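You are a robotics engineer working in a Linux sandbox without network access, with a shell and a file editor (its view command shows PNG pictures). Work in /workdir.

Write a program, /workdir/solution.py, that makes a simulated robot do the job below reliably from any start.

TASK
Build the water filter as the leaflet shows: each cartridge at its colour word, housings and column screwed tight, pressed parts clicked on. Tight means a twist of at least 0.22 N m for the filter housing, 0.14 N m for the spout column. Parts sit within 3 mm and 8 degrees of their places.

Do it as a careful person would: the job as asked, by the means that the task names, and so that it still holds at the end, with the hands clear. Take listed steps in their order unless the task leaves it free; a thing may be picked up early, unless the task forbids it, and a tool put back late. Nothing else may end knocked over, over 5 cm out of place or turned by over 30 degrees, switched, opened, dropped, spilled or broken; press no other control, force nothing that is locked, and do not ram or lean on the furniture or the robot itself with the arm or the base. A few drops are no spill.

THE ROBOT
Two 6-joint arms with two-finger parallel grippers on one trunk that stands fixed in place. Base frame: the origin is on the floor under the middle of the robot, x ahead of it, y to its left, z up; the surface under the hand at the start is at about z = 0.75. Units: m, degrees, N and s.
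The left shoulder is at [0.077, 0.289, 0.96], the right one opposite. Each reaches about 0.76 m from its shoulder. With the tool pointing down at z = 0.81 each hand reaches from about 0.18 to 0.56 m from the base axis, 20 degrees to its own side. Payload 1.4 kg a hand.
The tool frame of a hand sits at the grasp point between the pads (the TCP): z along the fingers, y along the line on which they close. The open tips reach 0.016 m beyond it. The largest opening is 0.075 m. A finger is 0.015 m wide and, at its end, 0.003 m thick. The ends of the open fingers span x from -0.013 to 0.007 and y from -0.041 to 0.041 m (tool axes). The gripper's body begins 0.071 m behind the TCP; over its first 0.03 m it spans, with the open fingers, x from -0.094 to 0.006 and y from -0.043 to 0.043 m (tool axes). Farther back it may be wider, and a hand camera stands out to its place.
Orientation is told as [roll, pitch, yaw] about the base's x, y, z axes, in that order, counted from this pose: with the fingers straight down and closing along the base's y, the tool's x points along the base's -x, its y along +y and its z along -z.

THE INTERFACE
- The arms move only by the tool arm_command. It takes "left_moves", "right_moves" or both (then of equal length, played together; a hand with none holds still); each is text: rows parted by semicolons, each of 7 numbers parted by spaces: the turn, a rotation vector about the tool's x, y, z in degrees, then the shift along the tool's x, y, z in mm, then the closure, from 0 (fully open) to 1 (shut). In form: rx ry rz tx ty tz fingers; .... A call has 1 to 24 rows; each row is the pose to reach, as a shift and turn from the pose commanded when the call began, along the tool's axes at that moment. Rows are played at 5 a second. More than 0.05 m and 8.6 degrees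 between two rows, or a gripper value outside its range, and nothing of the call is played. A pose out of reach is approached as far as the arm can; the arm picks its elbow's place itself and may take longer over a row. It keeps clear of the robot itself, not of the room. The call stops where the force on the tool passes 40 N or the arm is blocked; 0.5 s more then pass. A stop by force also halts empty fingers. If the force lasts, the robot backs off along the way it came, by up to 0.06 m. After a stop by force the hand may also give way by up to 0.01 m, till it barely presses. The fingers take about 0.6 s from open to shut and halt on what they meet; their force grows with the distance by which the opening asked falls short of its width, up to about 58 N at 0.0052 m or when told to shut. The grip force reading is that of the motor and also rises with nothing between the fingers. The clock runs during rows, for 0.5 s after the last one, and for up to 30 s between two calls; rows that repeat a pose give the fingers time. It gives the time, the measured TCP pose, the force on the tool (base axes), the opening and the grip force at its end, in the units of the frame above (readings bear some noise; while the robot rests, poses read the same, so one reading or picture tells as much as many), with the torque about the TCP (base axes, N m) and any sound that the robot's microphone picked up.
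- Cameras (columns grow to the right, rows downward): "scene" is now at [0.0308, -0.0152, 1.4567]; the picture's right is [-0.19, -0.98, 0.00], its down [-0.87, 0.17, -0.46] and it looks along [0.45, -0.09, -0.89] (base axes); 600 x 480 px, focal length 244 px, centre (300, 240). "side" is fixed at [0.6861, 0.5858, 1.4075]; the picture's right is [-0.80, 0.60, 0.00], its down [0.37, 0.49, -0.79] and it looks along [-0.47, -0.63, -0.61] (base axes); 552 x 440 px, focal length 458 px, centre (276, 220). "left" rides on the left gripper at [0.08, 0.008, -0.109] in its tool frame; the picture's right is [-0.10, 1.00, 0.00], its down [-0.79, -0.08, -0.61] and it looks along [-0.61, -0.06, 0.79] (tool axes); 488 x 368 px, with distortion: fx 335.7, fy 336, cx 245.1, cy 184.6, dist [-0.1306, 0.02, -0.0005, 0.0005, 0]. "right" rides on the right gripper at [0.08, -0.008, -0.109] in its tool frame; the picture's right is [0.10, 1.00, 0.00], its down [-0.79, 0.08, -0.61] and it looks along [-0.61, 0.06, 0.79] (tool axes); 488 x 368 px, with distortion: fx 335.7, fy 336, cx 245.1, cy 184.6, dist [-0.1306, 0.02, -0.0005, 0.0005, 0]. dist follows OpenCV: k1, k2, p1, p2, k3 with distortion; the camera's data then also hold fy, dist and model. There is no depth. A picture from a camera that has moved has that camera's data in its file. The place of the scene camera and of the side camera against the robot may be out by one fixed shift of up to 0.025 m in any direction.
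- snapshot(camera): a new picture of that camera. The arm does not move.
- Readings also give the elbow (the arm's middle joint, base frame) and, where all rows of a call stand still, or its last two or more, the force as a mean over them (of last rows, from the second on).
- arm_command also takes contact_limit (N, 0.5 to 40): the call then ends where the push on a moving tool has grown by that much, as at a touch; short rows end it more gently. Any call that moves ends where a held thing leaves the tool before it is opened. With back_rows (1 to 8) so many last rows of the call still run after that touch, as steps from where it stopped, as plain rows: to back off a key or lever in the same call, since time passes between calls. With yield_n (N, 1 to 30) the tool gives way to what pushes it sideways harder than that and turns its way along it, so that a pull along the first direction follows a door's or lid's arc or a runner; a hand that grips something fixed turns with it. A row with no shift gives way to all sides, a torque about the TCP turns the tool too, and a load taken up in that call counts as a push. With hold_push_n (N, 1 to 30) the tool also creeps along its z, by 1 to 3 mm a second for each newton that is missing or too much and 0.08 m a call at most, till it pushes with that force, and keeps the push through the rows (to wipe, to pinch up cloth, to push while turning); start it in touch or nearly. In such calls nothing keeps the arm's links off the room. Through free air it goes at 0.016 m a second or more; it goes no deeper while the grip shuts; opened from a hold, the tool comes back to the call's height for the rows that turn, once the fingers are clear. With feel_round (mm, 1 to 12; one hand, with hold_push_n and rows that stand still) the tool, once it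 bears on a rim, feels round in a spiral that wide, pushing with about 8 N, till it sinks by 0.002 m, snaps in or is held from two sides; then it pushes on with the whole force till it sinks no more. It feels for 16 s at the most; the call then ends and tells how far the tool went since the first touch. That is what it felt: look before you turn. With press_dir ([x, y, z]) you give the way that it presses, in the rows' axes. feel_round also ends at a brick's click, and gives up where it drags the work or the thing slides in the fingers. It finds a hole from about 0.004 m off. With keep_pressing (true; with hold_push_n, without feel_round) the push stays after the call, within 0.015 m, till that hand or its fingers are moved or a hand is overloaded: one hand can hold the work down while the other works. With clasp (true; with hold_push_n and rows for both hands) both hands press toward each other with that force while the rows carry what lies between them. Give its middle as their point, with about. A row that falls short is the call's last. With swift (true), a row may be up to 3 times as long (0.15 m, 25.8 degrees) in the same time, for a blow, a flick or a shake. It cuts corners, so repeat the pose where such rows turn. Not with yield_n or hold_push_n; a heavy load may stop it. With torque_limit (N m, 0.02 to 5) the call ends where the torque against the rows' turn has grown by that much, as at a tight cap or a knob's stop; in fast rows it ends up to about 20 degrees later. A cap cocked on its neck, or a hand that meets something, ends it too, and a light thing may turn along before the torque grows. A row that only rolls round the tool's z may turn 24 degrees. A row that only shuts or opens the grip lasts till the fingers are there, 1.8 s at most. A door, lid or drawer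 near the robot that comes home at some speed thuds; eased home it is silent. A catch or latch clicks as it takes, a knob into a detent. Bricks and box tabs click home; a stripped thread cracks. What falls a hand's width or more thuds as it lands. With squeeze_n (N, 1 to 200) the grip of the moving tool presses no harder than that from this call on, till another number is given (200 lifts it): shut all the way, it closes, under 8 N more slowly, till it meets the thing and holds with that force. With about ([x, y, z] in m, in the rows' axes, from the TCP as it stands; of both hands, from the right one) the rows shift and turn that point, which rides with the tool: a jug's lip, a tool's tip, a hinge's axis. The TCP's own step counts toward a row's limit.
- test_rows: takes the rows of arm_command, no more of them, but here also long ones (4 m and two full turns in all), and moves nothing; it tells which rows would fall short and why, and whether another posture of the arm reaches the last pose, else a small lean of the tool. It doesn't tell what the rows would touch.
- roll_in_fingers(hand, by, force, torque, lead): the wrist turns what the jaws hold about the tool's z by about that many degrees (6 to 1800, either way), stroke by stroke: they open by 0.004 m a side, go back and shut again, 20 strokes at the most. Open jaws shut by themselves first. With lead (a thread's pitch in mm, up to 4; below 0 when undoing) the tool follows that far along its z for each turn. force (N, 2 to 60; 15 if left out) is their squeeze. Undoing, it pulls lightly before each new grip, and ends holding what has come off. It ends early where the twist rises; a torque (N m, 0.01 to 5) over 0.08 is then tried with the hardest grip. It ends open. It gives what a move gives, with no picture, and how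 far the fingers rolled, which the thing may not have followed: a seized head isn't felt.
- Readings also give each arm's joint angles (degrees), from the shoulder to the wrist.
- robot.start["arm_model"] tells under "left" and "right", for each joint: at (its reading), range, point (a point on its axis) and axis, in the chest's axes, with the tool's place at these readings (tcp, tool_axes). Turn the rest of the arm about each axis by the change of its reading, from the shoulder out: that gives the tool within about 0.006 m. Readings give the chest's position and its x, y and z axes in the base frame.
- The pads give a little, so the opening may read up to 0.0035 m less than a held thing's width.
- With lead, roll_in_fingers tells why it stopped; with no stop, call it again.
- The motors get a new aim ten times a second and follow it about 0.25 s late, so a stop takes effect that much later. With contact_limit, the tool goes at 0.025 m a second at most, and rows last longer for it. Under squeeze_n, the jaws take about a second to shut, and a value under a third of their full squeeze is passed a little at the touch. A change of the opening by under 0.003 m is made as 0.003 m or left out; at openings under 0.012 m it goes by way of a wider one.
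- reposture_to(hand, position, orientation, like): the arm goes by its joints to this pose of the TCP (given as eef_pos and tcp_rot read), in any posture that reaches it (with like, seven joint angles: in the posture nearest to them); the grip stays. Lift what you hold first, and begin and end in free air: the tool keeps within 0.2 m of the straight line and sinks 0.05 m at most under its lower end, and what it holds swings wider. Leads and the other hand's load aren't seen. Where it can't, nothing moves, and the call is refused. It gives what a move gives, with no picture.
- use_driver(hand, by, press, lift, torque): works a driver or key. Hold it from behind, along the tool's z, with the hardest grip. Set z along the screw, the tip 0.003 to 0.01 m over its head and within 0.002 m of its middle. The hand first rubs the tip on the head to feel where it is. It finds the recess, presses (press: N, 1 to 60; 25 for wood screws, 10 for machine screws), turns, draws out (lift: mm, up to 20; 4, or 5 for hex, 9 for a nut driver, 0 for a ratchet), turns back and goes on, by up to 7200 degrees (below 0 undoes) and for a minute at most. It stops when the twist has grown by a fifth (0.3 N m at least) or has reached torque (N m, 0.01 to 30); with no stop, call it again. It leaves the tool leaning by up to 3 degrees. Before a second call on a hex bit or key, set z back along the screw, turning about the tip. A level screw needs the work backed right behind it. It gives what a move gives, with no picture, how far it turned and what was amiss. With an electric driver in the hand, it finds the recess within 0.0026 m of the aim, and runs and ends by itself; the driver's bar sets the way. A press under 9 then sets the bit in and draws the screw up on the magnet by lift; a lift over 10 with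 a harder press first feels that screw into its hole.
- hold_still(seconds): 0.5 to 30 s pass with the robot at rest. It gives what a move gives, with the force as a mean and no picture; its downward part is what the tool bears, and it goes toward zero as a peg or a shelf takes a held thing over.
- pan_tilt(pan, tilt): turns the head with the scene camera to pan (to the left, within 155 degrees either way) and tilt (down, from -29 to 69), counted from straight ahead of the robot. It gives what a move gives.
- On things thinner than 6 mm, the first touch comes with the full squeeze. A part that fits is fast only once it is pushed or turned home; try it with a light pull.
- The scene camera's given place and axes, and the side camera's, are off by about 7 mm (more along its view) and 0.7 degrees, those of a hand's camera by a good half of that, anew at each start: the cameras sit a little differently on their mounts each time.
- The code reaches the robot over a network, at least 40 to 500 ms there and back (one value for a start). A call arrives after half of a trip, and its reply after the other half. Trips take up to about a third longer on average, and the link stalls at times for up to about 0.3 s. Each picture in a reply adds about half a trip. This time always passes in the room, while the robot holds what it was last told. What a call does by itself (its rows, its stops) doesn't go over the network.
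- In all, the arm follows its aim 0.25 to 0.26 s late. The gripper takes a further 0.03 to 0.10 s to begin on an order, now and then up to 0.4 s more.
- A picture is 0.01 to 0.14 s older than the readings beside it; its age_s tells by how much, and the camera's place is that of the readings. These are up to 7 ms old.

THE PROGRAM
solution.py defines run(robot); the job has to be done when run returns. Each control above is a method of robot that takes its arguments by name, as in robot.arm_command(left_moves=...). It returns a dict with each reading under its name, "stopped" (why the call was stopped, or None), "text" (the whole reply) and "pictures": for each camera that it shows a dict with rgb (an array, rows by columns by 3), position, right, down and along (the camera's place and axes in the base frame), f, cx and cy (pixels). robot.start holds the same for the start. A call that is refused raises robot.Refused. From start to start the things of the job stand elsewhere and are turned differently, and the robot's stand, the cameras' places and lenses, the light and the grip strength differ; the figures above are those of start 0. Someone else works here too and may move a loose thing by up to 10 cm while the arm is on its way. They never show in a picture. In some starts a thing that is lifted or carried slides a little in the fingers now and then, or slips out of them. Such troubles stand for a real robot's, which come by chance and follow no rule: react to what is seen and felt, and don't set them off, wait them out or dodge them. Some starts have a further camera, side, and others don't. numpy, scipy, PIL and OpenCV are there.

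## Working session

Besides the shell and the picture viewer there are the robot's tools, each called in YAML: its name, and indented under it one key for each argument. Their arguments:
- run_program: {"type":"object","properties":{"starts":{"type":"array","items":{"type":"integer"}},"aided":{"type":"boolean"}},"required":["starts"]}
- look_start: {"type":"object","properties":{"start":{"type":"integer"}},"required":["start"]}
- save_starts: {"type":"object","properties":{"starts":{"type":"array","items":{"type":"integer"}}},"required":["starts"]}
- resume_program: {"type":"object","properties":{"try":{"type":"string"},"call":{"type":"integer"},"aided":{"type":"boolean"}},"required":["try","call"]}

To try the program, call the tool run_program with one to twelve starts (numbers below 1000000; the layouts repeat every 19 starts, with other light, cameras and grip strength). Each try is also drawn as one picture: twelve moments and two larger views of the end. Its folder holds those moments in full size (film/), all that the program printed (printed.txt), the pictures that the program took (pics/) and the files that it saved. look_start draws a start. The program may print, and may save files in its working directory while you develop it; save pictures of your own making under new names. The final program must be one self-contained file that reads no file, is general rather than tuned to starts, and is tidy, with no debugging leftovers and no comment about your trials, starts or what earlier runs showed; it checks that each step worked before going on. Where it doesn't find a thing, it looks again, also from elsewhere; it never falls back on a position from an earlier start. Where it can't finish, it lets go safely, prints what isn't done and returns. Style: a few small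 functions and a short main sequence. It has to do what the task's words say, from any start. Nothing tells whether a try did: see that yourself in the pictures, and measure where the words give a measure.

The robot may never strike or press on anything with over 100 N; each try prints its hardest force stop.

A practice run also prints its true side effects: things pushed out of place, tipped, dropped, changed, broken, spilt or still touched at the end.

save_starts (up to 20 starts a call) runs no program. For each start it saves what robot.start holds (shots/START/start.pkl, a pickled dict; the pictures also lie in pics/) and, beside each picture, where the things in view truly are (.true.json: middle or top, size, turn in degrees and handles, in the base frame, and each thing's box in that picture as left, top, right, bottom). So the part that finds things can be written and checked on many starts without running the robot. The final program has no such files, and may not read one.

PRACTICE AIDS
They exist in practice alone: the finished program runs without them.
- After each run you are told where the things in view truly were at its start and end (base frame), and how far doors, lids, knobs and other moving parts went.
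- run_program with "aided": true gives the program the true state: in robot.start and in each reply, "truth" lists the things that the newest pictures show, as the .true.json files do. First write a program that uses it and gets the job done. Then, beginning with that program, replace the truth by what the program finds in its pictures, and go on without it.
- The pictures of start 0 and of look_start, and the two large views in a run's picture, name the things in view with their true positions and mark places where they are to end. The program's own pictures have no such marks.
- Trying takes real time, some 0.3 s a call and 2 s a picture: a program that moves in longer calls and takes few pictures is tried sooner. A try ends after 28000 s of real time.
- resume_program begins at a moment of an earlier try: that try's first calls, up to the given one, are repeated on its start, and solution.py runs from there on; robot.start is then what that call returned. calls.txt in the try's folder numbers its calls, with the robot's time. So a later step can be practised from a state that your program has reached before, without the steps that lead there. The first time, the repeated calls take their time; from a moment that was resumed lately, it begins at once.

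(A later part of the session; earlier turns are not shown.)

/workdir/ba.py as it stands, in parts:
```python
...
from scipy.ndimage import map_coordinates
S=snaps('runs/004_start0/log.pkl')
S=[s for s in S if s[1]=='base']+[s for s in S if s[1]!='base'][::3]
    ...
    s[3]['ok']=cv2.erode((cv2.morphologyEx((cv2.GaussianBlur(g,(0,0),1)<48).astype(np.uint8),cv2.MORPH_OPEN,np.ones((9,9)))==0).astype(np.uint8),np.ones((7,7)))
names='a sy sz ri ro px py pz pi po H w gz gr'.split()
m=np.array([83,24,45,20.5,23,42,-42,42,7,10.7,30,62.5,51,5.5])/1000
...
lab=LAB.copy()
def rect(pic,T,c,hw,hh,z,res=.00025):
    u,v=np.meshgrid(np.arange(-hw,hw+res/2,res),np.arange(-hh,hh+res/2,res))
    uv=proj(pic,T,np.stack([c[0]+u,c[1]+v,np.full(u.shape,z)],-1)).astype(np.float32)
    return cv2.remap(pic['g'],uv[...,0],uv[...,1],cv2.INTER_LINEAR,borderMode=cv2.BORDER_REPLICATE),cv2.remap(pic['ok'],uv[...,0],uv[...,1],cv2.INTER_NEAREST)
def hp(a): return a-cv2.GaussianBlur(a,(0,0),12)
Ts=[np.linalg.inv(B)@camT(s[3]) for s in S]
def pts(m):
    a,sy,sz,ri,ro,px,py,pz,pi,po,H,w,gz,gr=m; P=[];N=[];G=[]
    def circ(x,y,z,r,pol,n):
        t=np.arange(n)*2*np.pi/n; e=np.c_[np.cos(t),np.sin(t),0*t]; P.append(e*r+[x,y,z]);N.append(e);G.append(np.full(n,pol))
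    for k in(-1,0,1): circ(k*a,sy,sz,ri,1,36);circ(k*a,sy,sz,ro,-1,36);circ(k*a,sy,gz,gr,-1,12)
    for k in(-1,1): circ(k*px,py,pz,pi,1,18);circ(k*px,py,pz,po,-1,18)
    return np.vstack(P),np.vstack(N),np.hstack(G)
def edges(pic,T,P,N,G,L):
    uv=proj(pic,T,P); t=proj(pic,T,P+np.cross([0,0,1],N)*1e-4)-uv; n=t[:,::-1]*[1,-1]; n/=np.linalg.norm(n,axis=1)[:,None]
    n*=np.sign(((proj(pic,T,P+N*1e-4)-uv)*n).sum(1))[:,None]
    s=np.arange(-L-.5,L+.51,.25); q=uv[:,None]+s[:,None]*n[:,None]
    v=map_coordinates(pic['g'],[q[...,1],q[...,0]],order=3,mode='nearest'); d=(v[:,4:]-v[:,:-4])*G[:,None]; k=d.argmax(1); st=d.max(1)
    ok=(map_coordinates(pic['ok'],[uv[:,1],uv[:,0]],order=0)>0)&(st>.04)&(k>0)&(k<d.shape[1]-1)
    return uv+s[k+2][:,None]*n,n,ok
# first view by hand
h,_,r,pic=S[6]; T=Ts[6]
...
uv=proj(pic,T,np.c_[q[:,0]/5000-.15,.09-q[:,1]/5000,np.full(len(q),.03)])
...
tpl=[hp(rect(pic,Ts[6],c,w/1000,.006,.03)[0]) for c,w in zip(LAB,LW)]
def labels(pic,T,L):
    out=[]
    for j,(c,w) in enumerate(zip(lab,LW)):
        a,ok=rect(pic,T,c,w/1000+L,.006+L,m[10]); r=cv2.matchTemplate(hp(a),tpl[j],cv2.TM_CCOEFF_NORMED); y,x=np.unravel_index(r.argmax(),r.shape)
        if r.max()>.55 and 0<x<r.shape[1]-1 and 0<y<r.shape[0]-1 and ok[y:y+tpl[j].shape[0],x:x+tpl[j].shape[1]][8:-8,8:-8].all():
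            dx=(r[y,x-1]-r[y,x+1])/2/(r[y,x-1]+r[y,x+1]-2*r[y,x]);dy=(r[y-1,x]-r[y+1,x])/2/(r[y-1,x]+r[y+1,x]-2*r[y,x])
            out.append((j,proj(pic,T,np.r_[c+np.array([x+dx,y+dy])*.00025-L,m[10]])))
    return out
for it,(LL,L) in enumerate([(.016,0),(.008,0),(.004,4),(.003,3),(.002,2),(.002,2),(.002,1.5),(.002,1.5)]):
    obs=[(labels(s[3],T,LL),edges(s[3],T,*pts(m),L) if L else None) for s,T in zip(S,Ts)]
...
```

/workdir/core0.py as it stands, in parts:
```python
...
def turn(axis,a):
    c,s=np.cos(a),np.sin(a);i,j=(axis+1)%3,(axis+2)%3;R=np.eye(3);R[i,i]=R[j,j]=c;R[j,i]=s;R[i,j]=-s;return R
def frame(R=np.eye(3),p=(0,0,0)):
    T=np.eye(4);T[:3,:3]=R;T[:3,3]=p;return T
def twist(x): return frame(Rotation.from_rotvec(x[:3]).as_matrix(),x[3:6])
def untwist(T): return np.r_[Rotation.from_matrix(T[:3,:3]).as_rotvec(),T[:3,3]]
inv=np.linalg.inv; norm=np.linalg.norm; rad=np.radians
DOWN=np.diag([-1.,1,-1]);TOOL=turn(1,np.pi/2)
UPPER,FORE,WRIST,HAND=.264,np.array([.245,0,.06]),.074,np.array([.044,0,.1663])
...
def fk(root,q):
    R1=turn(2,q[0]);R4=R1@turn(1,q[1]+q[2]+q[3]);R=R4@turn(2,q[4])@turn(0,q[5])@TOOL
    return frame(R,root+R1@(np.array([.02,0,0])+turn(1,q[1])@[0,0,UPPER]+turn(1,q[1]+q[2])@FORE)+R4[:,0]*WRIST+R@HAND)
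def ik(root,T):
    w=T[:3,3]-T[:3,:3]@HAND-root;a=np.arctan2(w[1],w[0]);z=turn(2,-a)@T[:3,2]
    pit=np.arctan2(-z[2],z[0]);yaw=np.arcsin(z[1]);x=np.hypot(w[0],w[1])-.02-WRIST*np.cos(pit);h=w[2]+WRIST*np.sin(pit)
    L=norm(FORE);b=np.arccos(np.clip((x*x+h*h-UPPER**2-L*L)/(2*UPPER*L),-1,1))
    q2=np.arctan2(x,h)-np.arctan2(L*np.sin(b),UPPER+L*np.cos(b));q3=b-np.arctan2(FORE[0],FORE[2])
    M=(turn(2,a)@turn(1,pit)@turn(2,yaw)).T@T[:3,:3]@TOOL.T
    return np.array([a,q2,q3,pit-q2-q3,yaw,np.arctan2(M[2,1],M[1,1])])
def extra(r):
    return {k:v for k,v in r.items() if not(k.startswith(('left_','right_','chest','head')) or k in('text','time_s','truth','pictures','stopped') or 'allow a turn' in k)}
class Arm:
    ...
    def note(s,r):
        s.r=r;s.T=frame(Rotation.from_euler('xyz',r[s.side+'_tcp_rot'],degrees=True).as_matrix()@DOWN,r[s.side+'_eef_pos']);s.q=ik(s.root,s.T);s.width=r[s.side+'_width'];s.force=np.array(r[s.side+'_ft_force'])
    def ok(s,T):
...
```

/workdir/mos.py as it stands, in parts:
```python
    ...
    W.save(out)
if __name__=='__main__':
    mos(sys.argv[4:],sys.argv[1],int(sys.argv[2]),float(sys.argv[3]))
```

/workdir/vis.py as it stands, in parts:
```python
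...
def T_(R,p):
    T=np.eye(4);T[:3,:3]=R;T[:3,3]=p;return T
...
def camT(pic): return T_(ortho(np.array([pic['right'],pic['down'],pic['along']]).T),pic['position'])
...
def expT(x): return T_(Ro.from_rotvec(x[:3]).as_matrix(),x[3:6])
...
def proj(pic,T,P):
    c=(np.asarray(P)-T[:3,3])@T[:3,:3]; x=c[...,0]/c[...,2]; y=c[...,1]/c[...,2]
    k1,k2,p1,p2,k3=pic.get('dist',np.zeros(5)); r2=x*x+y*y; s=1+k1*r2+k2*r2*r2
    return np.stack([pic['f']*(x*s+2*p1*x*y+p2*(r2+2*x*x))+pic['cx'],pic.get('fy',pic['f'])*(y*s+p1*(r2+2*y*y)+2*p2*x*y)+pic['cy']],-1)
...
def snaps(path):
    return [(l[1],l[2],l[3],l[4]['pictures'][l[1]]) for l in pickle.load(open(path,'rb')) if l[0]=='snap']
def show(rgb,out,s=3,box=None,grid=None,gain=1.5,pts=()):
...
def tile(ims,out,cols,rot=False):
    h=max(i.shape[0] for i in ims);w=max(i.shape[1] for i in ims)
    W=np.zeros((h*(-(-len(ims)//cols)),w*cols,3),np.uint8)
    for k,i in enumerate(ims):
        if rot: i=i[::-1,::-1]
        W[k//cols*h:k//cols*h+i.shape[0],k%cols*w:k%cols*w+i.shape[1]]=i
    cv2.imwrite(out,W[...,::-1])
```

```bash
cd /workdir; cat > fr.py <<'E'
exec(open('core0.py').read())
import sys
def replay(run,st):
    Lg=pickle.load(open(f'runs/{run}/log.pkl','rb'));start=pickle.load(open(f'shots/{st}/start.pkl','rb'))
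    gos=[l for l in Lg if l[0]=='go'];out=[]
    class Rb:
        Refused=Exception
        def __init__(s): s.start=dict(start,truth=gos[0][4]['truth']);s.i=0;s.C={}
        def arm_command(s,**k):
            side='left' if 'left_moves' in k else 'right';rows=[np.array(r.split(),float) for r in k[side+'_moves'].split(';')]
            r=gos[s.i][4];s.i+=1;root=np.array([.06,.3 if side=='left' else -.3,.96])
            if side not in s.C: s.C[side]=frame(Rotation.from_euler('xyz',start[side+'_tcp_rot'],degrees=True).as_matrix()@DOWN,start[side+'_eef_pos'])
            s.C[side]=s.C[side]@twist(np.r_[rad(rows[-1][:3]),rows[-1][3:6]/1000])
            T=frame(Rotation.from_euler('xyz',r[side+'_tcp_rot'],degrees=True).as_matrix()@DOWN,r[side+'_eef_pos'])
            out.append((side,len(rows),np.degrees(ik(root,s.C[side])),np.degrees(ik(root,T)),r));return r
        def snapshot(s,**k): return {}
    g=dict(globals());src=open(f'runs/{run}/solution.py').read();exec(src,g);g['print']=lambda *a:0;g['save']=lambda:0
    g['run'](Rb());return out
if __name__=='__main__':
  for run,st in(('005_start4',4),('005_start15',15)):
    O=replay(run,st)
    for side in('right','left'):
        o=[x for x in O if x[0]==side];C=np.array([x[2] for x in o]);Q=np.array([x[3] for x in o]);D=np.diff(Q,axis=0);E=(C-Q)[1:];Q=Q[1:]
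        print(run,side,[ (k) for x in o for k in extra(x[4])][:2])
        for j in range(6):
            f=lambda m:f'{m.sum():3d} {E[m,j].mean():5.2f}+-{E[m,j].std():.2f}' if m.any() else '-'
            print(' J',j+1,'big+',f(D[:,j]>2),'small+',f((D[:,j]>.15)&(D[:,j]<2)),'big-',f(D[:,j]<-2),'small-',f((D[:,j]<-.15)&(D[:,j]>-2)),'stuck %.2f %.2f'%(E[abs(D[:,j])<.1,j].min(),E[abs(D[:,j])<.1,j].max()))
    if st==15:
        for k in range(60,85): print(Q[k].round(0),D[k,1:4],E[k,1:4])
E
python3 fr.py
```

```text
005_start4 right []
 J 1 big+  10  0.26+-0.09 small+  23  0.12+-0.13 big-  12 -0.23+-0.09 small-  21 -0.12+-0.10 stuck -0.30 0.29
 J 2 big+  11  0.67+-0.63 small+  13  0.70+-0.23 big-  16 -0.88+-0.25 small-  20 -0.87+-0.18 stuck -1.26 1.06
 J 3 big+  15  0.21+-0.36 small+  41  0.24+-0.31 big-  12 -0.44+-0.68 small-  36 -0.56+-0.44 stuck -0.91 0.82
 J 4 big+  12  0.46+-0.26 small+  35  0.28+-0.25 big-  16 -0.25+-0.36 small-  37 -0.15+-0.20 stuck -0.75 0.83
 J 5 big+  10  0.62+-0.18 small+  21  0.41+-0.26 big-  11 -0.49+-0.10 small-  22 -0.35+-0.26 stuck -0.88 0.79
 J 6 big+  15  0.43+-0.12 small+  25  0.27+-0.10 big-  15 -0.33+-0.16 small-  25 -0.18+-0.10 stuck -0.54 0.57
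005_start4 left []
 J 1 big+   9  0.21+-0.07 small+  18  0.13+-0.09 big-   8 -0.34+-0.13 small-  15 -0.16+-0.11 stuck -0.42 0.27
 J 2 big+  12  0.85+-0.29 small+  23  0.61+-0.42 big-  13 -1.09+-0.25 small-  28 -0.78+-0.32 stuck -1.44 1.22
 J 3 big+  15 -0.00+-0.68 small+  46 -0.03+-0.50 big-  13 -0.73+-0.72 small-  47 -0.63+-0.49 stuck -1.85 0.68
 J 4 big+  13  0.70+-0.53 small+  43  0.32+-0.38 big-  14 -0.24+-0.39 small-  46 -0.05+-0.38 stuck -0.90 1.30
 J 5 big+  11  0.58+-0.14 small+  14  0.39+-0.22 big-   8 -0.50+-0.11 small-  23 -0.41+-0.21 stuck -0.82 0.74
 J 6 big+  15  0.45+-0.13 small+  23  0.29+-0.21 big-  10 -0.49+-0.15 small-  18 -0.31+-0.16 stuck -0.74 0.68
005_start15 right []
 J 1 big+  10  0.24+-0.08 small+  23  0.16+-0.12 big-  12 -0.19+-0.09 small-  22 -0.05+-0.10 stuck -0.28 0.35
 J 2 big+  13  0.39+-0.68 small+  18  0.51+-0.37 big-  13 -0.85+-0.26 small-  27 -0.90+-0.22 stuck -1.29 1.02
 J 3 big+  14  0.34+-0.36 small+  38  0.27+-0.36 big-  13 -0.31+-0.56 small-  37 -0.45+-0.46 stuck -1.20 0.68
 J 4 big+  12  0.35+-0.41 small+  32  0.19+-0.27 big-  16 -0.51+-0.28 small-  28 -0.29+-0.19 stuck -0.95 0.86
 J 5 big+   9  0.58+-0.14 small+  18  0.38+-0.28 big-  12 -0.65+-0.10 small-  24 -0.45+-0.22 stuck -0.73 0.59
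 J 6 big+  16  0.40+-0.15 small+  21  0.27+-0.14 big-  15 -0.39+-0.18 small-  18 -0.23+-0.14 stuck -0.52 0.51
005_start15 left []
 J 1 big+   9  0.32+-0.07 small+  20  0.14+-0.12 big-  10 -0.26+-0.10 small-  18 -0.11+-0.14 stuck -0.30 0.35
 J 2 big+  12  0.98+-0.92 small+  23  0.58+-0.76 big-  14 -0.81+-0.28 small-  26 -0.69+-0.38 stuck -1.18 1.04
 J 3 big+  16  0.19+-0.40 small+  33 -0.02+-0.55 big-  14 -0.84+-1.84 small-  37 -0.60+-0.75 stuck -2.85 0.84
 J 4 big+  15  0.77+-0.96 small+  31  0.30+-0.43 big-  14 -0.48+-0.29 small-  35 -0.15+-0.40 stuck -0.63 1.12
 J 5 big+  11  0.47+-0.15 small+  20  0.27+-0.21 big-   8 -0.53+-0.07 small-  21 -0.31+-0.21 stuck -0.72 0.79
 J 6 big+  12  0.47+-0.08 small+  22  0.27+-0.11 big-  16 -0.41+-0.17 small-  18 -0.23+-0.14 stuck -0.47 0.56
[-42.  39. -18.  65.   2. -35.] [-0.03 -0.61  0.05] [-1.18 -0.41 -0.47]
[-43.  39. -18.  65.   2. -35.] [-0.16  0.14 -0.25] [-1.04  0.61 -0.25]
[-43.  39. -18.  65.   2. -35.] [0.11 0.02 0.15] [0.5  0.68 0.44]
[-43.  39. -18.  65.   2. -35.] [-0.02  0.03 -0.01] [0.54 0.7  0.39]
[-43.  39. -17.  65.   2. -35.] [-0.01  0.59 -0.08] [0.6  0.13 0.43]
[-45.  63. -54.  80.   1. -58.] [ 23.22 -36.67  15.22] [ 2.4  -3.32  2.08]
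[-45.  65. -57.  82.   1. -58.] [ 2.45 -3.64  2.07] [ 1.85 -2.63  1.68]
[-45.  49. -30.  67.  11. -64.] [-16.37  27.4  -15.17] [-0.49 -0.7   0.03]
[-45.  49. -31.  67.  12. -65.] [ 0.06 -1.22  0.02] [-0.67 -0.78 -0.17]
[-45.  49. -31.  67.  12. -65.] [ 0.    0.11 -0.01] [-0.79  0.79 -0.37]
[-45.  49. -30.  67.  12. -65.] [-0.07  1.21 -0.18] [-0.82  0.29 -0.38]
[-45.  49. -30.  66.  11. -65.] [-0.15 -0.25 -0.22] [-0.7  -0.79 -0.17]
[-45.  48. -30.  66.  11. -65.] [-0.01 -0.03  0.03] [-0.69 -0.84  0.64]
[-48.  61. -57.  84.  -1.  21.] [ 12.35 -26.78  17.68] [-0.04 -1.56  0.95]
[-49.  61. -58.  84.  -1.  21.] [ 0.14 -1.44  0.09] [ 1.72 -2.38  1.12]
[-48.  61. -59.  84.  -1.  21.] [ 0.26 -0.87  0.17] [ 1.5  -1.71  1.03]
[-48.  62. -58.  85.  -1.  21.] [0.39 1.02 0.54] [ 1.09 -1.49  0.48]
[-48.  61. -58.  83.  -1.  21.] [-0.94  0.01 -1.75] [ 0.39 -2.85  1.32]
[-48.  61. -59.  85.  -1.  21.] [ 0.23 -1.08  1.45] [ 1.76 -2.14  1.35]
[-52.  39.  -8.  44.  17. -47.] [-22.15  51.28 -41.05] [-0.87  0.1  -0.23]
[-52.  39.  -8.  44.  18. -47.] [ 0.01  0.02 -0.02] [-0.94  0.03 -0.27]
[-52.  39.  -8.  44.  18. -47.] [ 0.   -0.06  0.05] [-1.    0.01 -0.32]
[-52.  39.  -8.  43.  18. -47.] [ 0.07 -0.21 -0.11] [-1.14  0.2  -0.24]
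[-52.  39.  -8.  43.  18. -47.] [-0.    0.   -0.01] [-1.03  0.32 -0.28]
[-52.  39.  -8.  43.  18. -47.] [-0.01 -0.01  0.01] [-1.03  0.35 -0.33]
```

```bash
cd /workdir
cat > ba2.py <<'E'
from vis import *
from scipy.optimize import least_squares
from scipy.ndimage import map_coordinates
from scipy.sparse import lil_matrix
S=[];Ts=[]
for run,c in(('004_start0',(.35,-.09)),('005_start4',(.45,-.04)),('005_start15',(.4,-.04))):
    s=snaps(f'runs/{run}/log.pkl');s=[x for x in s if x[1]=='base']
    B=T_(Ro.from_euler('z',-90,degrees=True).as_matrix(),[*c,.75])
    S+=[(*x,run,B) for x in s];Ts+=[np.linalg.inv(B)@camT(x[3]) for x in s]
for s in S:
    g=s[3]['rgb'].astype(np.float32).mean(2); s[3]['g']=np.log(cv2.GaussianBlur(g,(0,0),.6)+15)
    s[3]['ok']=cv2.erode((cv2.morphologyEx((cv2.GaussianBlur(g,(0,0),1)<.55*np.percentile(g[:150],75)).astype(np.uint8),cv2.MORPH_OPEN,np.ones((9,9)))==0).astype(np.uint8),np.ones((7,7)),borderValue=0)
_,m,lab,tpl=pickle.load(open('ba.pkl','rb'))
names='a sy sz ri ro px py pz pi po H w gz gr'.split();LW=[22,22,22,8,10];RES=.00025
src=open('ba.py').read()
exec(src[src.index('def rect'):src.index('Ts=[np')]);exec(src[src.index('def pts'):src.index('# first view')]);exec(src[src.index('def labels'):src.index('for it,(LL')])
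def fit1(i,LL,L,prior):
    pic,T=S[i][3],Ts[i];lo=labels(pic,T,LL);P,N,G=pts(m);eo=edges(pic,T,P,N,G,L) if L else None
    def res(d):
        Ti=T@expT(d);R=[d*np.array([1,1,1,5,5,5])*prior]
        if lo: R.append((proj(pic,Ti,np.array([[*lab[j],m[10]] for j,_ in lo]))-np.array([u for _,u in lo])).ravel()*3)
        if eo: R.append((((proj(pic,Ti,P)-eo[0])*eo[1]).sum(1))[eo[2]])
        return np.hstack(R)
    o=least_squares(res,np.zeros(6),loss='soft_l1',f_scale=.5,x_scale=.001);Ts[i]=T@expT(o.x);return lo,eo,o
for i in range(len(S)):
    for LL,L,pr in((.025,0,60),(.01,0,30),(.005,4,10),(.003,3,3),(.002,2,3)): lo,eo,o=fit1(i,LL,L,pr)
for it in range(5):
    F=[fit1(i,.002,2,3) for i in range(len(S))]
    good=[i for i,f in enumerate(F) if len(f[0])>=2 and f[1][2].sum()>80 and np.median(abs(f[2].fun))<.5]
    # Schur step on the model
    A=np.eye(24)*300**2;A[[0,1,10],[0,1,10]]=1e14;b=np.zeros(24)
    for i in good:
        lo,eo,_=F[i];pic=S[i][3]
        def res(x):
            mm=m+x[:14];lb=lab+x[14:24].reshape(5,2);Ti=Ts[i]@expT(x[24:])
            return np.r_[(proj(pic,Ti,np.array([[*lb[j],mm[10]] for j,_ in lo]))-np.array([u for _,u in lo])).ravel()*3,(((proj(pic,Ti,pts(mm)[0])-eo[0])*eo[1]).sum(1))[eo[2]]]
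        r=res(np.zeros(30));J=np.array([(res(e*1e-6)-r)/1e-6 for e in np.eye(30)]).T;w=1/(1+(r/.5)**2);H=J.T@(J*w[:,None]);g=J.T@(w*r)
        K=H[:24,24:]@np.linalg.inv(H[24:,24:]);A+=H[:24,:24]-K@H[24:,:24];b+=g[:24]-K@g[24:]
    x=-np.linalg.solve(A,b);m=m+x[:14];lab=lab+x[14:].reshape(5,2)
    F=[fit1(i,.002,2,3) for i in range(len(S))]
    for j in range(5):
        acc=0;n=0
        for i in good:
            if j in[k for k,_ in F[i][0]]:
                d=np.linalg.norm(Ts[i][:3,3]-[*lab[j],.03]);w=((Ts[i][2,3]-.03)/d/d**2)**2
                a=hp(rect(S[i][3],Ts[i],lab[j],LW[j]/1000,.006,m[10])[0]);acc=acc+w*a/a.std();n+=w
        tpl[j]=(acc/n).astype(np.float32)
    print(it,len(good),len(S),np.median(np.hstack([abs(F[i][2].fun) for i in good])).round(3),dict(zip(names,(m*1000).round(2).tolist())))
print(lab*1000)
pickle.dump((Ts,m,lab,tpl,good,[f[2].jac.T@f[2].jac for f in F],[(s[0],s[2],camT(s[3]),s[4],s[5]) for s in S]),open('ba2.pkl','wb'))
acc=0;n=1e-9
for i in good:
    u,v=np.meshgrid(np.arange(-135,135,.2),np.arange(70,-70,-.2));P=np.stack([u/1000,v/1000,np.full(u.shape,.03)],-1);uv=proj(S[i][3],Ts[i],P).astype(np.float32)
    d=np.linalg.norm(P-Ts[i][:3,3],axis=2);w=((Ts[i][2,3]-.03)/d)**6/d**4*cv2.remap(S[i][3]['ok'],uv[...,0],uv[...,1],cv2.INTER_NEAREST)*(((P-Ts[i][:3,3])@Ts[i][:3,2])/d>.7)
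    a=cv2.remap(S[i][3]['g'],uv[...,0],uv[...,1],cv2.INTER_CUBIC);acc=acc+w*(a-np.percentile(S[i][3]['g'],90));n=n+w
im=cv2.cvtColor(np.clip(np.exp(acc/n)*200,0,255).astype(np.uint8),cv2.COLOR_GRAY2BGR)
for x in(-125,-100,0,100,125): cv2.line(im,((x+135)*5,0),((x+135)*5,700),(0,255,255))
for y in(-62.5,0,62.5): cv2.line(im,(0,int((70-y)*5)),(1350,int((70-y)*5)),(0,255,255))
cv2.imwrite('v/a.png',im)
E
time python3 ba2.py
```

```text
0 107 116 0.19 {'a': 83.0, 'sy': 24.0, 'sz': 44.21, 'ri': 20.22, 'ro': 23.26, 'px': 41.48, 'py': -40.8, 'pz': 41.38, 'pi': 7.04, 'po': 10.62, 'H': 30.0, 'w': 62.5, 'gz': 49.41, 'gr': 5.72}
1 107 116 0.239 {'a': 83.0, 'sy': 24.0, 'sz': 44.2, 'ri': 20.2, 'ro': 23.28, 'px': 41.48, 'py': -40.81, 'pz': 41.38, 'pi': 7.02, 'po': 10.63, 'H': 30.0, 'w': 62.5, 'gz': 49.45, 'gr': 5.72}
2 107 116 0.243 {'a': 83.0, 'sy': 24.0, 'sz': 44.2, 'ri': 20.19, 'ro': 23.28, 'px': 41.49, 'py': -40.82, 'pz': 41.39, 'pi': 7.0, 'po': 10.64, 'H': 30.0, 'w': 62.5, 'gz': 49.46, 'gr': 5.72}
3 106 116 0.243 {'a': 83.0, 'sy': 24.0, 'sz': 44.2, 'ri': 20.19, 'ro': 23.28, 'px': 41.49, 'py': -40.81, 'pz': 41.38, 'pi': 7.0, 'po': 10.64, 'H': 30.0, 'w': 62.5, 'gz': 49.47, 'gr': 5.72}
4 106 116 0.244 {'a': 83.0, 'sy': 24.0, 'sz': 44.2, 'ri': 20.19, 'ro': 23.28, 'px': 41.49, 'py': -40.81, 'pz': 41.38, 'pi': 7.0, 'po': 10.64, 'H': 30.0, 'w': 62.5, 'gz': 49.47, 'gr': 5.73}
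[[-82.1141 -12.8416]
 [ -0.3783 -13.2664]
 [ 82.0543 -13.7336]
 [-14.3669 -44.7555]
 [ 17.2133 -45.0494]]
real	0m48.036s
user	0m46.131s
sys	0m2.704s
```

View /workdir/v/a.png

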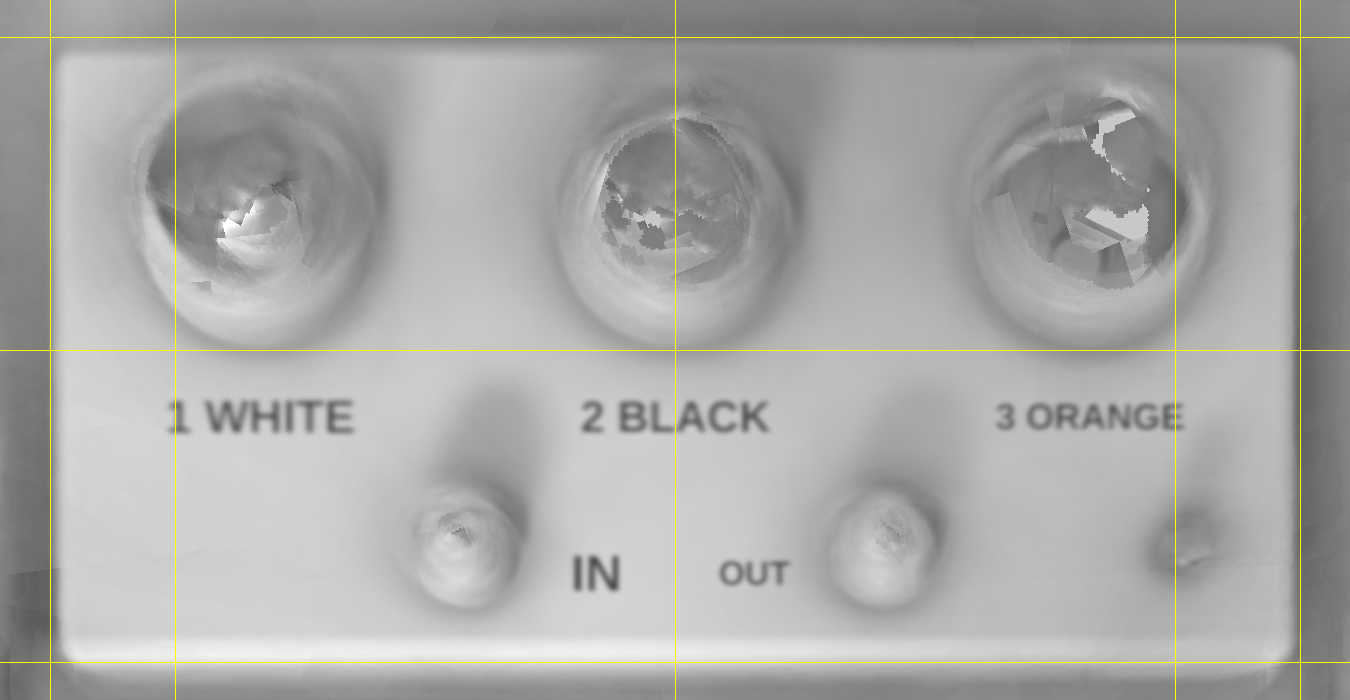

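```bash
cd /workdir; cat > em.py <<'E'
exec(open('core0.py').read())
from scipy.optimize import least_squares
Ts,m,lab,tpl,good,Hs,S=pickle.load(open('ba2.pkl','rb'))
def tl(r,h): return frame(Rotation.from_euler('xyz',r[h+'_tcp_rot'],degrees=True).as_matrix()@DOWN,r[h+'_eef_pos'])
def axes(root,q):
    R1=turn(2,q[0]);R4=R1@turn(1,q[1]+q[2]+q[3]);R5=R4@turn(2,q[4]);p2=root+R1@[.02,0,0];p3=p2+R1@turn(1,q[1])@[0,0,UPPER];p4=p3+R1@turn(1,q[1]+q[2])@FORE;w=p4+R4[:,0]*WRIST
    return np.array([root,p2,p3,p4,w,w]),np.array([[0,0,1],R1[:,1],R1[:,1],R1[:,1],R4[:,2],R5[:,0]])
def grav(root,q):
    P,A=axes(root,q);T=fk(root,q);C=[(P[1]+P[2])/2,(P[2]+P[3])/2,P[4],(T@[-.03,0,-.1,1])[:3]];M=[1.3,1.0,.7,.8];first=[1,2,3,5]
    return np.array([sum(np.cross(c-P[j],[0,0,-9.8*w])@A[j] for c,w,f in zip(C,M,first) if j<=f) for j in range(6)])
D={}
for i in good:
    h,r,C,run,B=S[i];D.setdefault((run,h),[]).append(i)
X={k:twist(np.median([untwist(inv(tl(S[i][1],k[1]))@S[i][2]) for i in v],axis=0)) for k,v in D.items()}
obs=[]
for n,(k,v) in enumerate(D.items()):
    root=np.array([.06,.3 if k[1]=='left' else -.3,.96])
    for i in v:
        q=ik(root,S[i][2]@inv(X[k]));obs.append((n,root,q,S[i][1].get('way',np.zeros(6)),grav(root,q),X[k],S[i][4],Ts[i],Hs[i]))
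def model(x,o,use):
    n,root,q,way,g,Xk,B,T,H=o;p=x[16+24*n:40+24*n]
    qq=q+p[:6]+x[2:8]*way*use[0]+x[8:14]*g*use[1]
    if use[2]: qq=qq+p[12:18]*np.sin(q)
    F=fk(root,qq)
    if use[3]: F=frame(p=root)@twist(p[18:24])@frame(p=-root)@F
    Tm=T.copy();Tm[:3,3]=(T[:3,3]-[0,.024,.03])*(1+x[0])+[0,.024,.03+x[1]]+[0,x[14],0]
    return F@Xk@twist(p[6:12]),B@Tm
def fit(use):
    def res(x):
        R=[x[:16]*np.r_[30,300,[100]*6,[100]*6,300,300]]
        for n in range(len(D)): R.append(x[16+24*n:40+24*n]/np.r_[[.03]*6,[.008]*3,[.004]*3,[.02]*6,[.01]*3,[.005]*3])
        for o in obs:
            a,b=model(x,o,use);e=untwist(inv(a@inv(o[5]))@b@inv(o[5]));R.append(e/np.r_[[.004]*3,[.0007]*3])
        return np.hstack(R)
    o=least_squares(res,np.zeros(16+24*len(D)),loss='soft_l1',x_scale=.001,max_nfev=15);x=o.x
    E=o.fun[16+24*len(D):].reshape(-1,6)*np.r_[[.004*57.3]*3,[.7]*3]
    print(use,'cost %.0f'%o.cost,'rms',np.sqrt((E**2).mean(0)),'scale %.4f dH %.2f dy %.2f'%(x[0],x[1]*1000,x[14]*1000),'bl',np.degrees(x[2:8]),'cmp',np.degrees(x[8:14]))
    return x,E
if __name__=='__main__':
  for use in([0,0,0,0],[1,0,0,0],[1,1,0,0],[1,1,1,0],[1,1,0,1]):
    x,E=fit(use)
    if use in([1,1,0,0],):
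        for n,k in enumerate(D): p=x[16+24*n:40+24*n];print(k,np.degrees(p[:9]),p[9:12]*1000,np.sqrt((E[[o[0]==n for o in obs]]**2).mean(0)))
E
time python3 em.py
```

```text
[0, 0, 0, 0] cost 214 rms [0.15 0.18 0.14 0.7  0.86 0.88] scale -0.0051 dH 0.56 dy 2.91 bl [ 0.  0. -0.  0.  0.  0.] cmp [ 0.  0.  0.  0.  0. -0.]
[1, 0, 0, 0] cost 349 rms [0.35 0.32 0.17 1.09 0.77 1.09] scale -0.0049 dH 4.68 dy 2.33 bl [-0.07 -0.   -0.01 -0.03 -0.04 -0.01] cmp [ 0.  0.  0.  0. -0. -0.]
[1, 1, 0, 0] cost 223 rms [0.21 0.17 0.16 0.72 0.78 0.93] scale -0.0070 dH 1.89 dy 3.15 bl [-0.07 -0.01  0.   -0.01 -0.02 -0.01] cmp [-0.    0.04 -0.06  0.57 -0.08 -0.  ]
('004_start0', 'right') [ 0.17 -0.97  0.35 -1.13  0.26  0.21 -0.65 -0.09  0.19] [-4.31 -2.79  5.8 ] [0.41 0.21 0.29 0.81 0.76 1.82]
('005_start4', 'right') [ 0.56 -0.02 -0.12 -0.43 -2.29  1.38 -0.15 -0.74  0.96] [-0.13  2.27 -5.98] [0.08 0.13 0.1  0.35 0.58 0.55]
('005_start4', 'left') [ 0.13  0.5  -0.52 -0.14  1.18  1.28  0.39 -0.48  1.  ] [ 0.81  3.98 -6.27] [0.17 0.16 0.22 0.82 0.94 0.77]
('005_start15', 'right') [ 0.14 -0.92  0.43 -1.15  0.67 -0.76 -0.16  0.09 -0.72] [ -1.5   -1.99 -11.16] [0.19 0.2  0.09 0.79 0.75 0.76]
('005_start15', 'left') [-0.41  0.48 -0.3  -0.38  2.76  0.16  0.03  0.39  0.57] [-2.73  6.91  2.6 ] [0.16 0.18 0.11 0.77 0.82 0.8 ]
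[1, 1, 1, 0] cost 356 rms [0.3  0.49 0.17 0.7  1.04 0.94] scale -0.0043 dH 2.74 dy 3.61 bl [-0.06 -0.01 -0.   -0.01 -0.02 -0.01] cmp [-0.    0.04 -0.12  0.42  0.01 -0.  ]
[1, 1, 0, 1] cost 756 rms [0.84 0.71 0.64 1.02 0.69 1.33] scale -0.0036 dH 1.51 dy 2.11 bl [-0.06 -0.02 -0.   -0.03 -0.01 -0.04] cmp [ 0.    0.02 -0.15  0.23  0.01 -0.  ]
real	2m10.716s
user	2m18.031s
sys	0m0.112s
```

```bash
cd /workdir; cat > em2.py <<'E'
exec(open('em.py').read().split('def fit(use)')[0])
def fit(use,verbose=False):
    N=16+24*len(D);x=np.zeros(N);pr=np.r_[30,300,[100]*6,[100]*6,300,300,np.tile(1/np.r_[[.03]*6,[.008]*3,[.005]*3,[.02]*6,[.01]*3,[.005]*3],len(D))]
    for it in range(6):
        A=np.diag(pr**2);b=pr**2*x;E=[];cost=0
        for o in obs:
            def f(x):
                a,bb=model(x,o,use);return untwist(inv(bb)@a)
            r=f(x);idx=list(range(15))+list(range(16+24*o[0],40+24*o[0]));J=np.zeros((6,N))
            for k in idx: y=x.copy();y[k]+=1e-6;J[:,k]=(f(y)-r)/1e-6
            Xi=inv(o[5]);G=np.array([untwist(Xi@twist(e*1e-6)@o[5])/1e-6 for e in np.eye(6)]).T
            C=inv(o[8])*1.5**2+G@np.diag(np.r_[[.001]*3,[.0004]*3]**2)@G.T;W=inv(C);c=r@W@r;w=1/(1+c/12);cost+=12*np.log(1+c/12)
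            A+=w*J.T@W@J;b+=w*J.T@W@r;E.append(inv(G)@r)
        x=x-np.linalg.solve(A,b)
    E=np.array(E)*np.r_[[57.3]*3,[1000]*3]
    print(use,'cost %.0f'%(cost+((pr*x)**2).sum()),'mad',1.48*np.median(abs(E),0),'scale %.4f dH %.2f dy %.2f'%(x[0],x[1]*1000,x[14]*1000),'bl',np.degrees(x[2:8]),'cmp',np.degrees(x[8:14]))
    if verbose:
        for n,k in enumerate(D): p=x[16+24*n:40+24*n];print(k,np.degrees(p[:9]),p[9:12]*1000,1.48*np.median(abs(E[[o[0]==n for o in obs]]),0))
    return x
for use in([0,0,0,0],[1,0,0,0],[1,1,0,0],[1,1,1,1]): fit(use,use==[1,1,0,0])
print(np.array([o[4] for o in obs]).mean(0),np.array([o[4] for o in obs]).std(0))
E
time python3 em2.py
```

```text
[0, 0, 0, 0] cost 649 mad [0.2  0.27 0.16 0.65 0.82 0.7 ] scale -0.0028 dH -3.77 dy 3.48 bl [0. 0. 0. 0. 0. 0.] cmp [0. 0. 0. 0. 0. 0.]
[1, 0, 0, 0] cost 566 mad [0.22 0.28 0.13 0.67 0.74 0.72] scale -0.0051 dH -3.06 dy 3.47 bl [-0.07 -0.   -0.   -0.03 -0.   -0.01] cmp [0. 0. 0. 0. 0. 0.]
[1, 1, 0, 0] cost 539 mad [0.22 0.28 0.13 0.69 0.75 0.57] scale -0.0078 dH -3.43 dy 3.18 bl [-0.07 -0.   -0.   -0.02 -0.01 -0.01] cmp [ 0.    0.02  0.3   0.03  0.13 -0.02]
('004_start0', 'right') [ 0.03 -1.02  0.53 -3.36  0.39  0.23  0.11 -0.23 -0.08] [-3.39 -0.41  5.9 ] [0.16 0.3  0.18 1.02 0.65 0.59]
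('005_start4', 'right') [ 0.42  0.58 -1.32 -1.23 -2.1   2.24 -0.11 -0.14  0.14] [-1.97  2.28 -5.79] [0.21 0.25 0.11 0.52 0.77 0.57]
('005_start4', 'left') [ 0.19  0.75 -1.67 -0.82  1.09  2.48  0.44  0.09  0.33] [-1.57  1.96 -4.8 ] [0.19 0.28 0.16 0.69 0.75 0.5 ]
('005_start15', 'right') [ 0.05 -0.17 -0.38 -2.49  0.83 -1.42 -0.11 -0.16 -0.23] [ -0.57  -0.14 -12.68] [0.4  0.27 0.09 0.7  0.75 0.85]
('005_start15', 'left') [-0.36  0.73 -1.55 -0.92  2.62  0.37  0.04  0.54  0.54] [-3.43  4.48  4.87] [0.1  0.33 0.12 0.57 0.64 0.45]
[1, 1, 1, 1] cost 308 mad [0.1  0.1  0.08 0.37 0.5  0.39] scale -0.0085 dH -0.07 dy 2.23 bl [-0.07 -0.01  0.   -0.02 -0.01 -0.02] cmp [ 0.    0.07 -0.02  0.68  0.23 -0.  ]
[ 0.   10.45  4.9   0.08  0.    0.  ] [0.   1.39 0.23 0.23 0.07 0.  ]
real	0m12.918s
user	0m12.945s
sys	0m0.080s
```

```bash
cd /workdir; sed -i '/^for use in/,$d' em2.py; cat > em3.py <<'E'
exec(open('em2.py').read())
for use in([1,1,1,0],[1,1,0,1],[1,0,0,1]):
    x=fit(use)
    if use==[1,1,0,1]:
        for n,k in enumerate(D): p=x[16+24*n:40+24*n];print(k,np.degrees(p[:9]),p[9:12]*1000,np.degrees(p[18:21]),p[21:]*1000)
E
python3 em3.py
```

```text
[1, 1, 1, 0] cost 412 mad [0.18 0.16 0.13 0.48 0.61 0.51] scale -0.0094 dH -2.00 dy 2.74 bl [-0.07 -0.01  0.   -0.02 -0.   -0.01] cmp [ 0.    0.08  0.01  0.65 -0.09 -0.01]
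[1, 1, 0, 1] cost 331 mad [0.1  0.13 0.09 0.38 0.5  0.4 ] scale -0.0083 dH 0.46 dy 1.72 bl [-0.07 -0.01  0.   -0.02 -0.01 -0.02] cmp [ 0.    0.07  0.04  0.39  0.47 -0.01]
('004_start0', 'right') [-0.36 -1.22  0.85 -2.87  0.59 -0.13  0.17 -0.15 -0.05] [-3.47 -0.66  6.38] [-0.27 -0.13 -0.04] [-5.49  0.89  2.49]
('005_start4', 'right') [ 0.3  -0.58  0.09 -0.61 -1.77  2.22 -0.17 -0.05  0.22] [-2.39  1.72 -5.73] [-0.38 -0.48  0.03] [-0.33  2.   -1.88]
('005_start4', 'left') [-0.18 -0.37  0.25 -0.09  0.73  1.96  0.23 -0.01  0.17] [-0.11  0.23 -4.17] [ 0.17 -0.71 -0.02] [ 4.12 -1.57 -0.18]
('005_start15', 'right') [-0.24 -0.82 -0.13 -1.93  0.97 -1.67  0.09 -0.14 -0.24] [ -0.41   0.96 -12.58] [-0.38  0.02 -0.03] [-5.7  -0.11 -0.4 ]
('005_start15', 'left') [-0.59 -0.23  0.19 -0.03  2.37  0.01 -0.25  0.39  0.35] [-2.16  2.98  5.08] [-0.03 -0.67 -0.07] [ 3.52 -2.43 -1.06]
[1, 0, 0, 1] cost 362 mad [0.11 0.13 0.09 0.37 0.53 0.43] scale -0.0055 dH -0.69 dy 2.21 bl [-0.07 -0.01 -0.   -0.02 -0.01 -0.02] cmp [0. 0. 0. 0. 0. 0.]
```

```bash
cd /workdir
cat > fi.py <<'E'
exec(open('em2.py').read())
import vis
x=fit([1,1,0,1]);CM={k:X[k]@twist(x[16+24*n:40+24*n][6:12]) for n,k in enumerate(D)};pickle.dump((CM,X),open('cm.pkl','wb'))
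for k in X: print(k,untwist(X[k])*[1,1,1,1000,1000,1000],CM[k][:3,3]*1000)
ims=[]
for run,h in(('005_start4','right'),('005_start15','left')):
    s=[s for s in vis.snaps(f'runs/{run}/log.pkl') if s[0]==h and s[1][0]=='w'];print([a[2][h+'_width'] for a in s])
    for a,sg in((s[0],1),(s[0],-1)):
        w=a[2][h+'_width'];u,v=np.meshgrid(np.arange(-70,20,.2),np.arange(-75,25,.2));P=np.stack([u/1000,np.full(u.shape,sg*w/2),v/1000],-1)
        m=vis.proj(a[3],CM[run,h],P).astype(np.float32);im=np.clip(cv2.remap(a[3]['rgb'],m[...,0],m[...,1],cv2.INTER_CUBIC)*2.5,0,255).astype(np.uint8)
        for t in range(-60,20,20):
            cv2.line(im,((t+70)*5,0),((t+70)*5,500),(255,255,0));cv2.line(im,(0,(t+75)*5),(500,(t+75)*5),(255,255,0));cv2.putText(im,str(t),((t+70)*5,495),0,.4,(255,0,0));cv2.putText(im,str(t),(0,(t+75)*5),0,.4,(255,0,0))
        ims.append(im)
for a in s[:3]+[[s for s in vis.snaps(f'runs/005_start4/log.pkl') if s[0]=='right' and s[1][0]=='w'][1]]: ims.append(vis.show(a[3]['rgb'],None,1,gain=2))
vis.tile(ims,'v/a.png',4)
E
python3 fi.py
```

```text
[1, 1, 0, 1] cost 331 mad [0.1023 0.1304 0.0901 0.3812 0.4978 0.4032] scale -0.0083 dH 0.46 dy 1.72 bl [-0.0695 -0.0141  0.003  -0.0173 -0.0136 -0.0184] cmp [ 0.      0.0689  0.0352  0.3931  0.4694 -0.0072]
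('004_start0', 'right') [  -0.5346   -0.4835    1.4156   80.1      -6.8937 -109.8798] [  76.3926  -10.0093 -104.4311]
('005_start4', 'right') [  -0.5341   -0.482     1.4161   79.1277   -8.5803 -109.7292] [  81.0309  -11.1745 -115.311 ]
('005_start4', 'left') [  -0.4957   -0.5459    1.6018   80.0675    6.9855 -108.3255] [  82.4323    7.1046 -111.7667]
('005_start15', 'right') [  -0.5337   -0.4845    1.4139   78.6273   -8.0348 -108.61  ] [  85.5042   -9.1232 -119.1441]
('005_start15', 'left') [  -0.4978   -0.5478    1.6003   79.6192    7.3379 -108.528 ] [  74.3836    4.6582 -106.3349]
[0.075, 0.04, 0.0, 0.075]
[0.075, 0.04, 0.0, 0.075]
```

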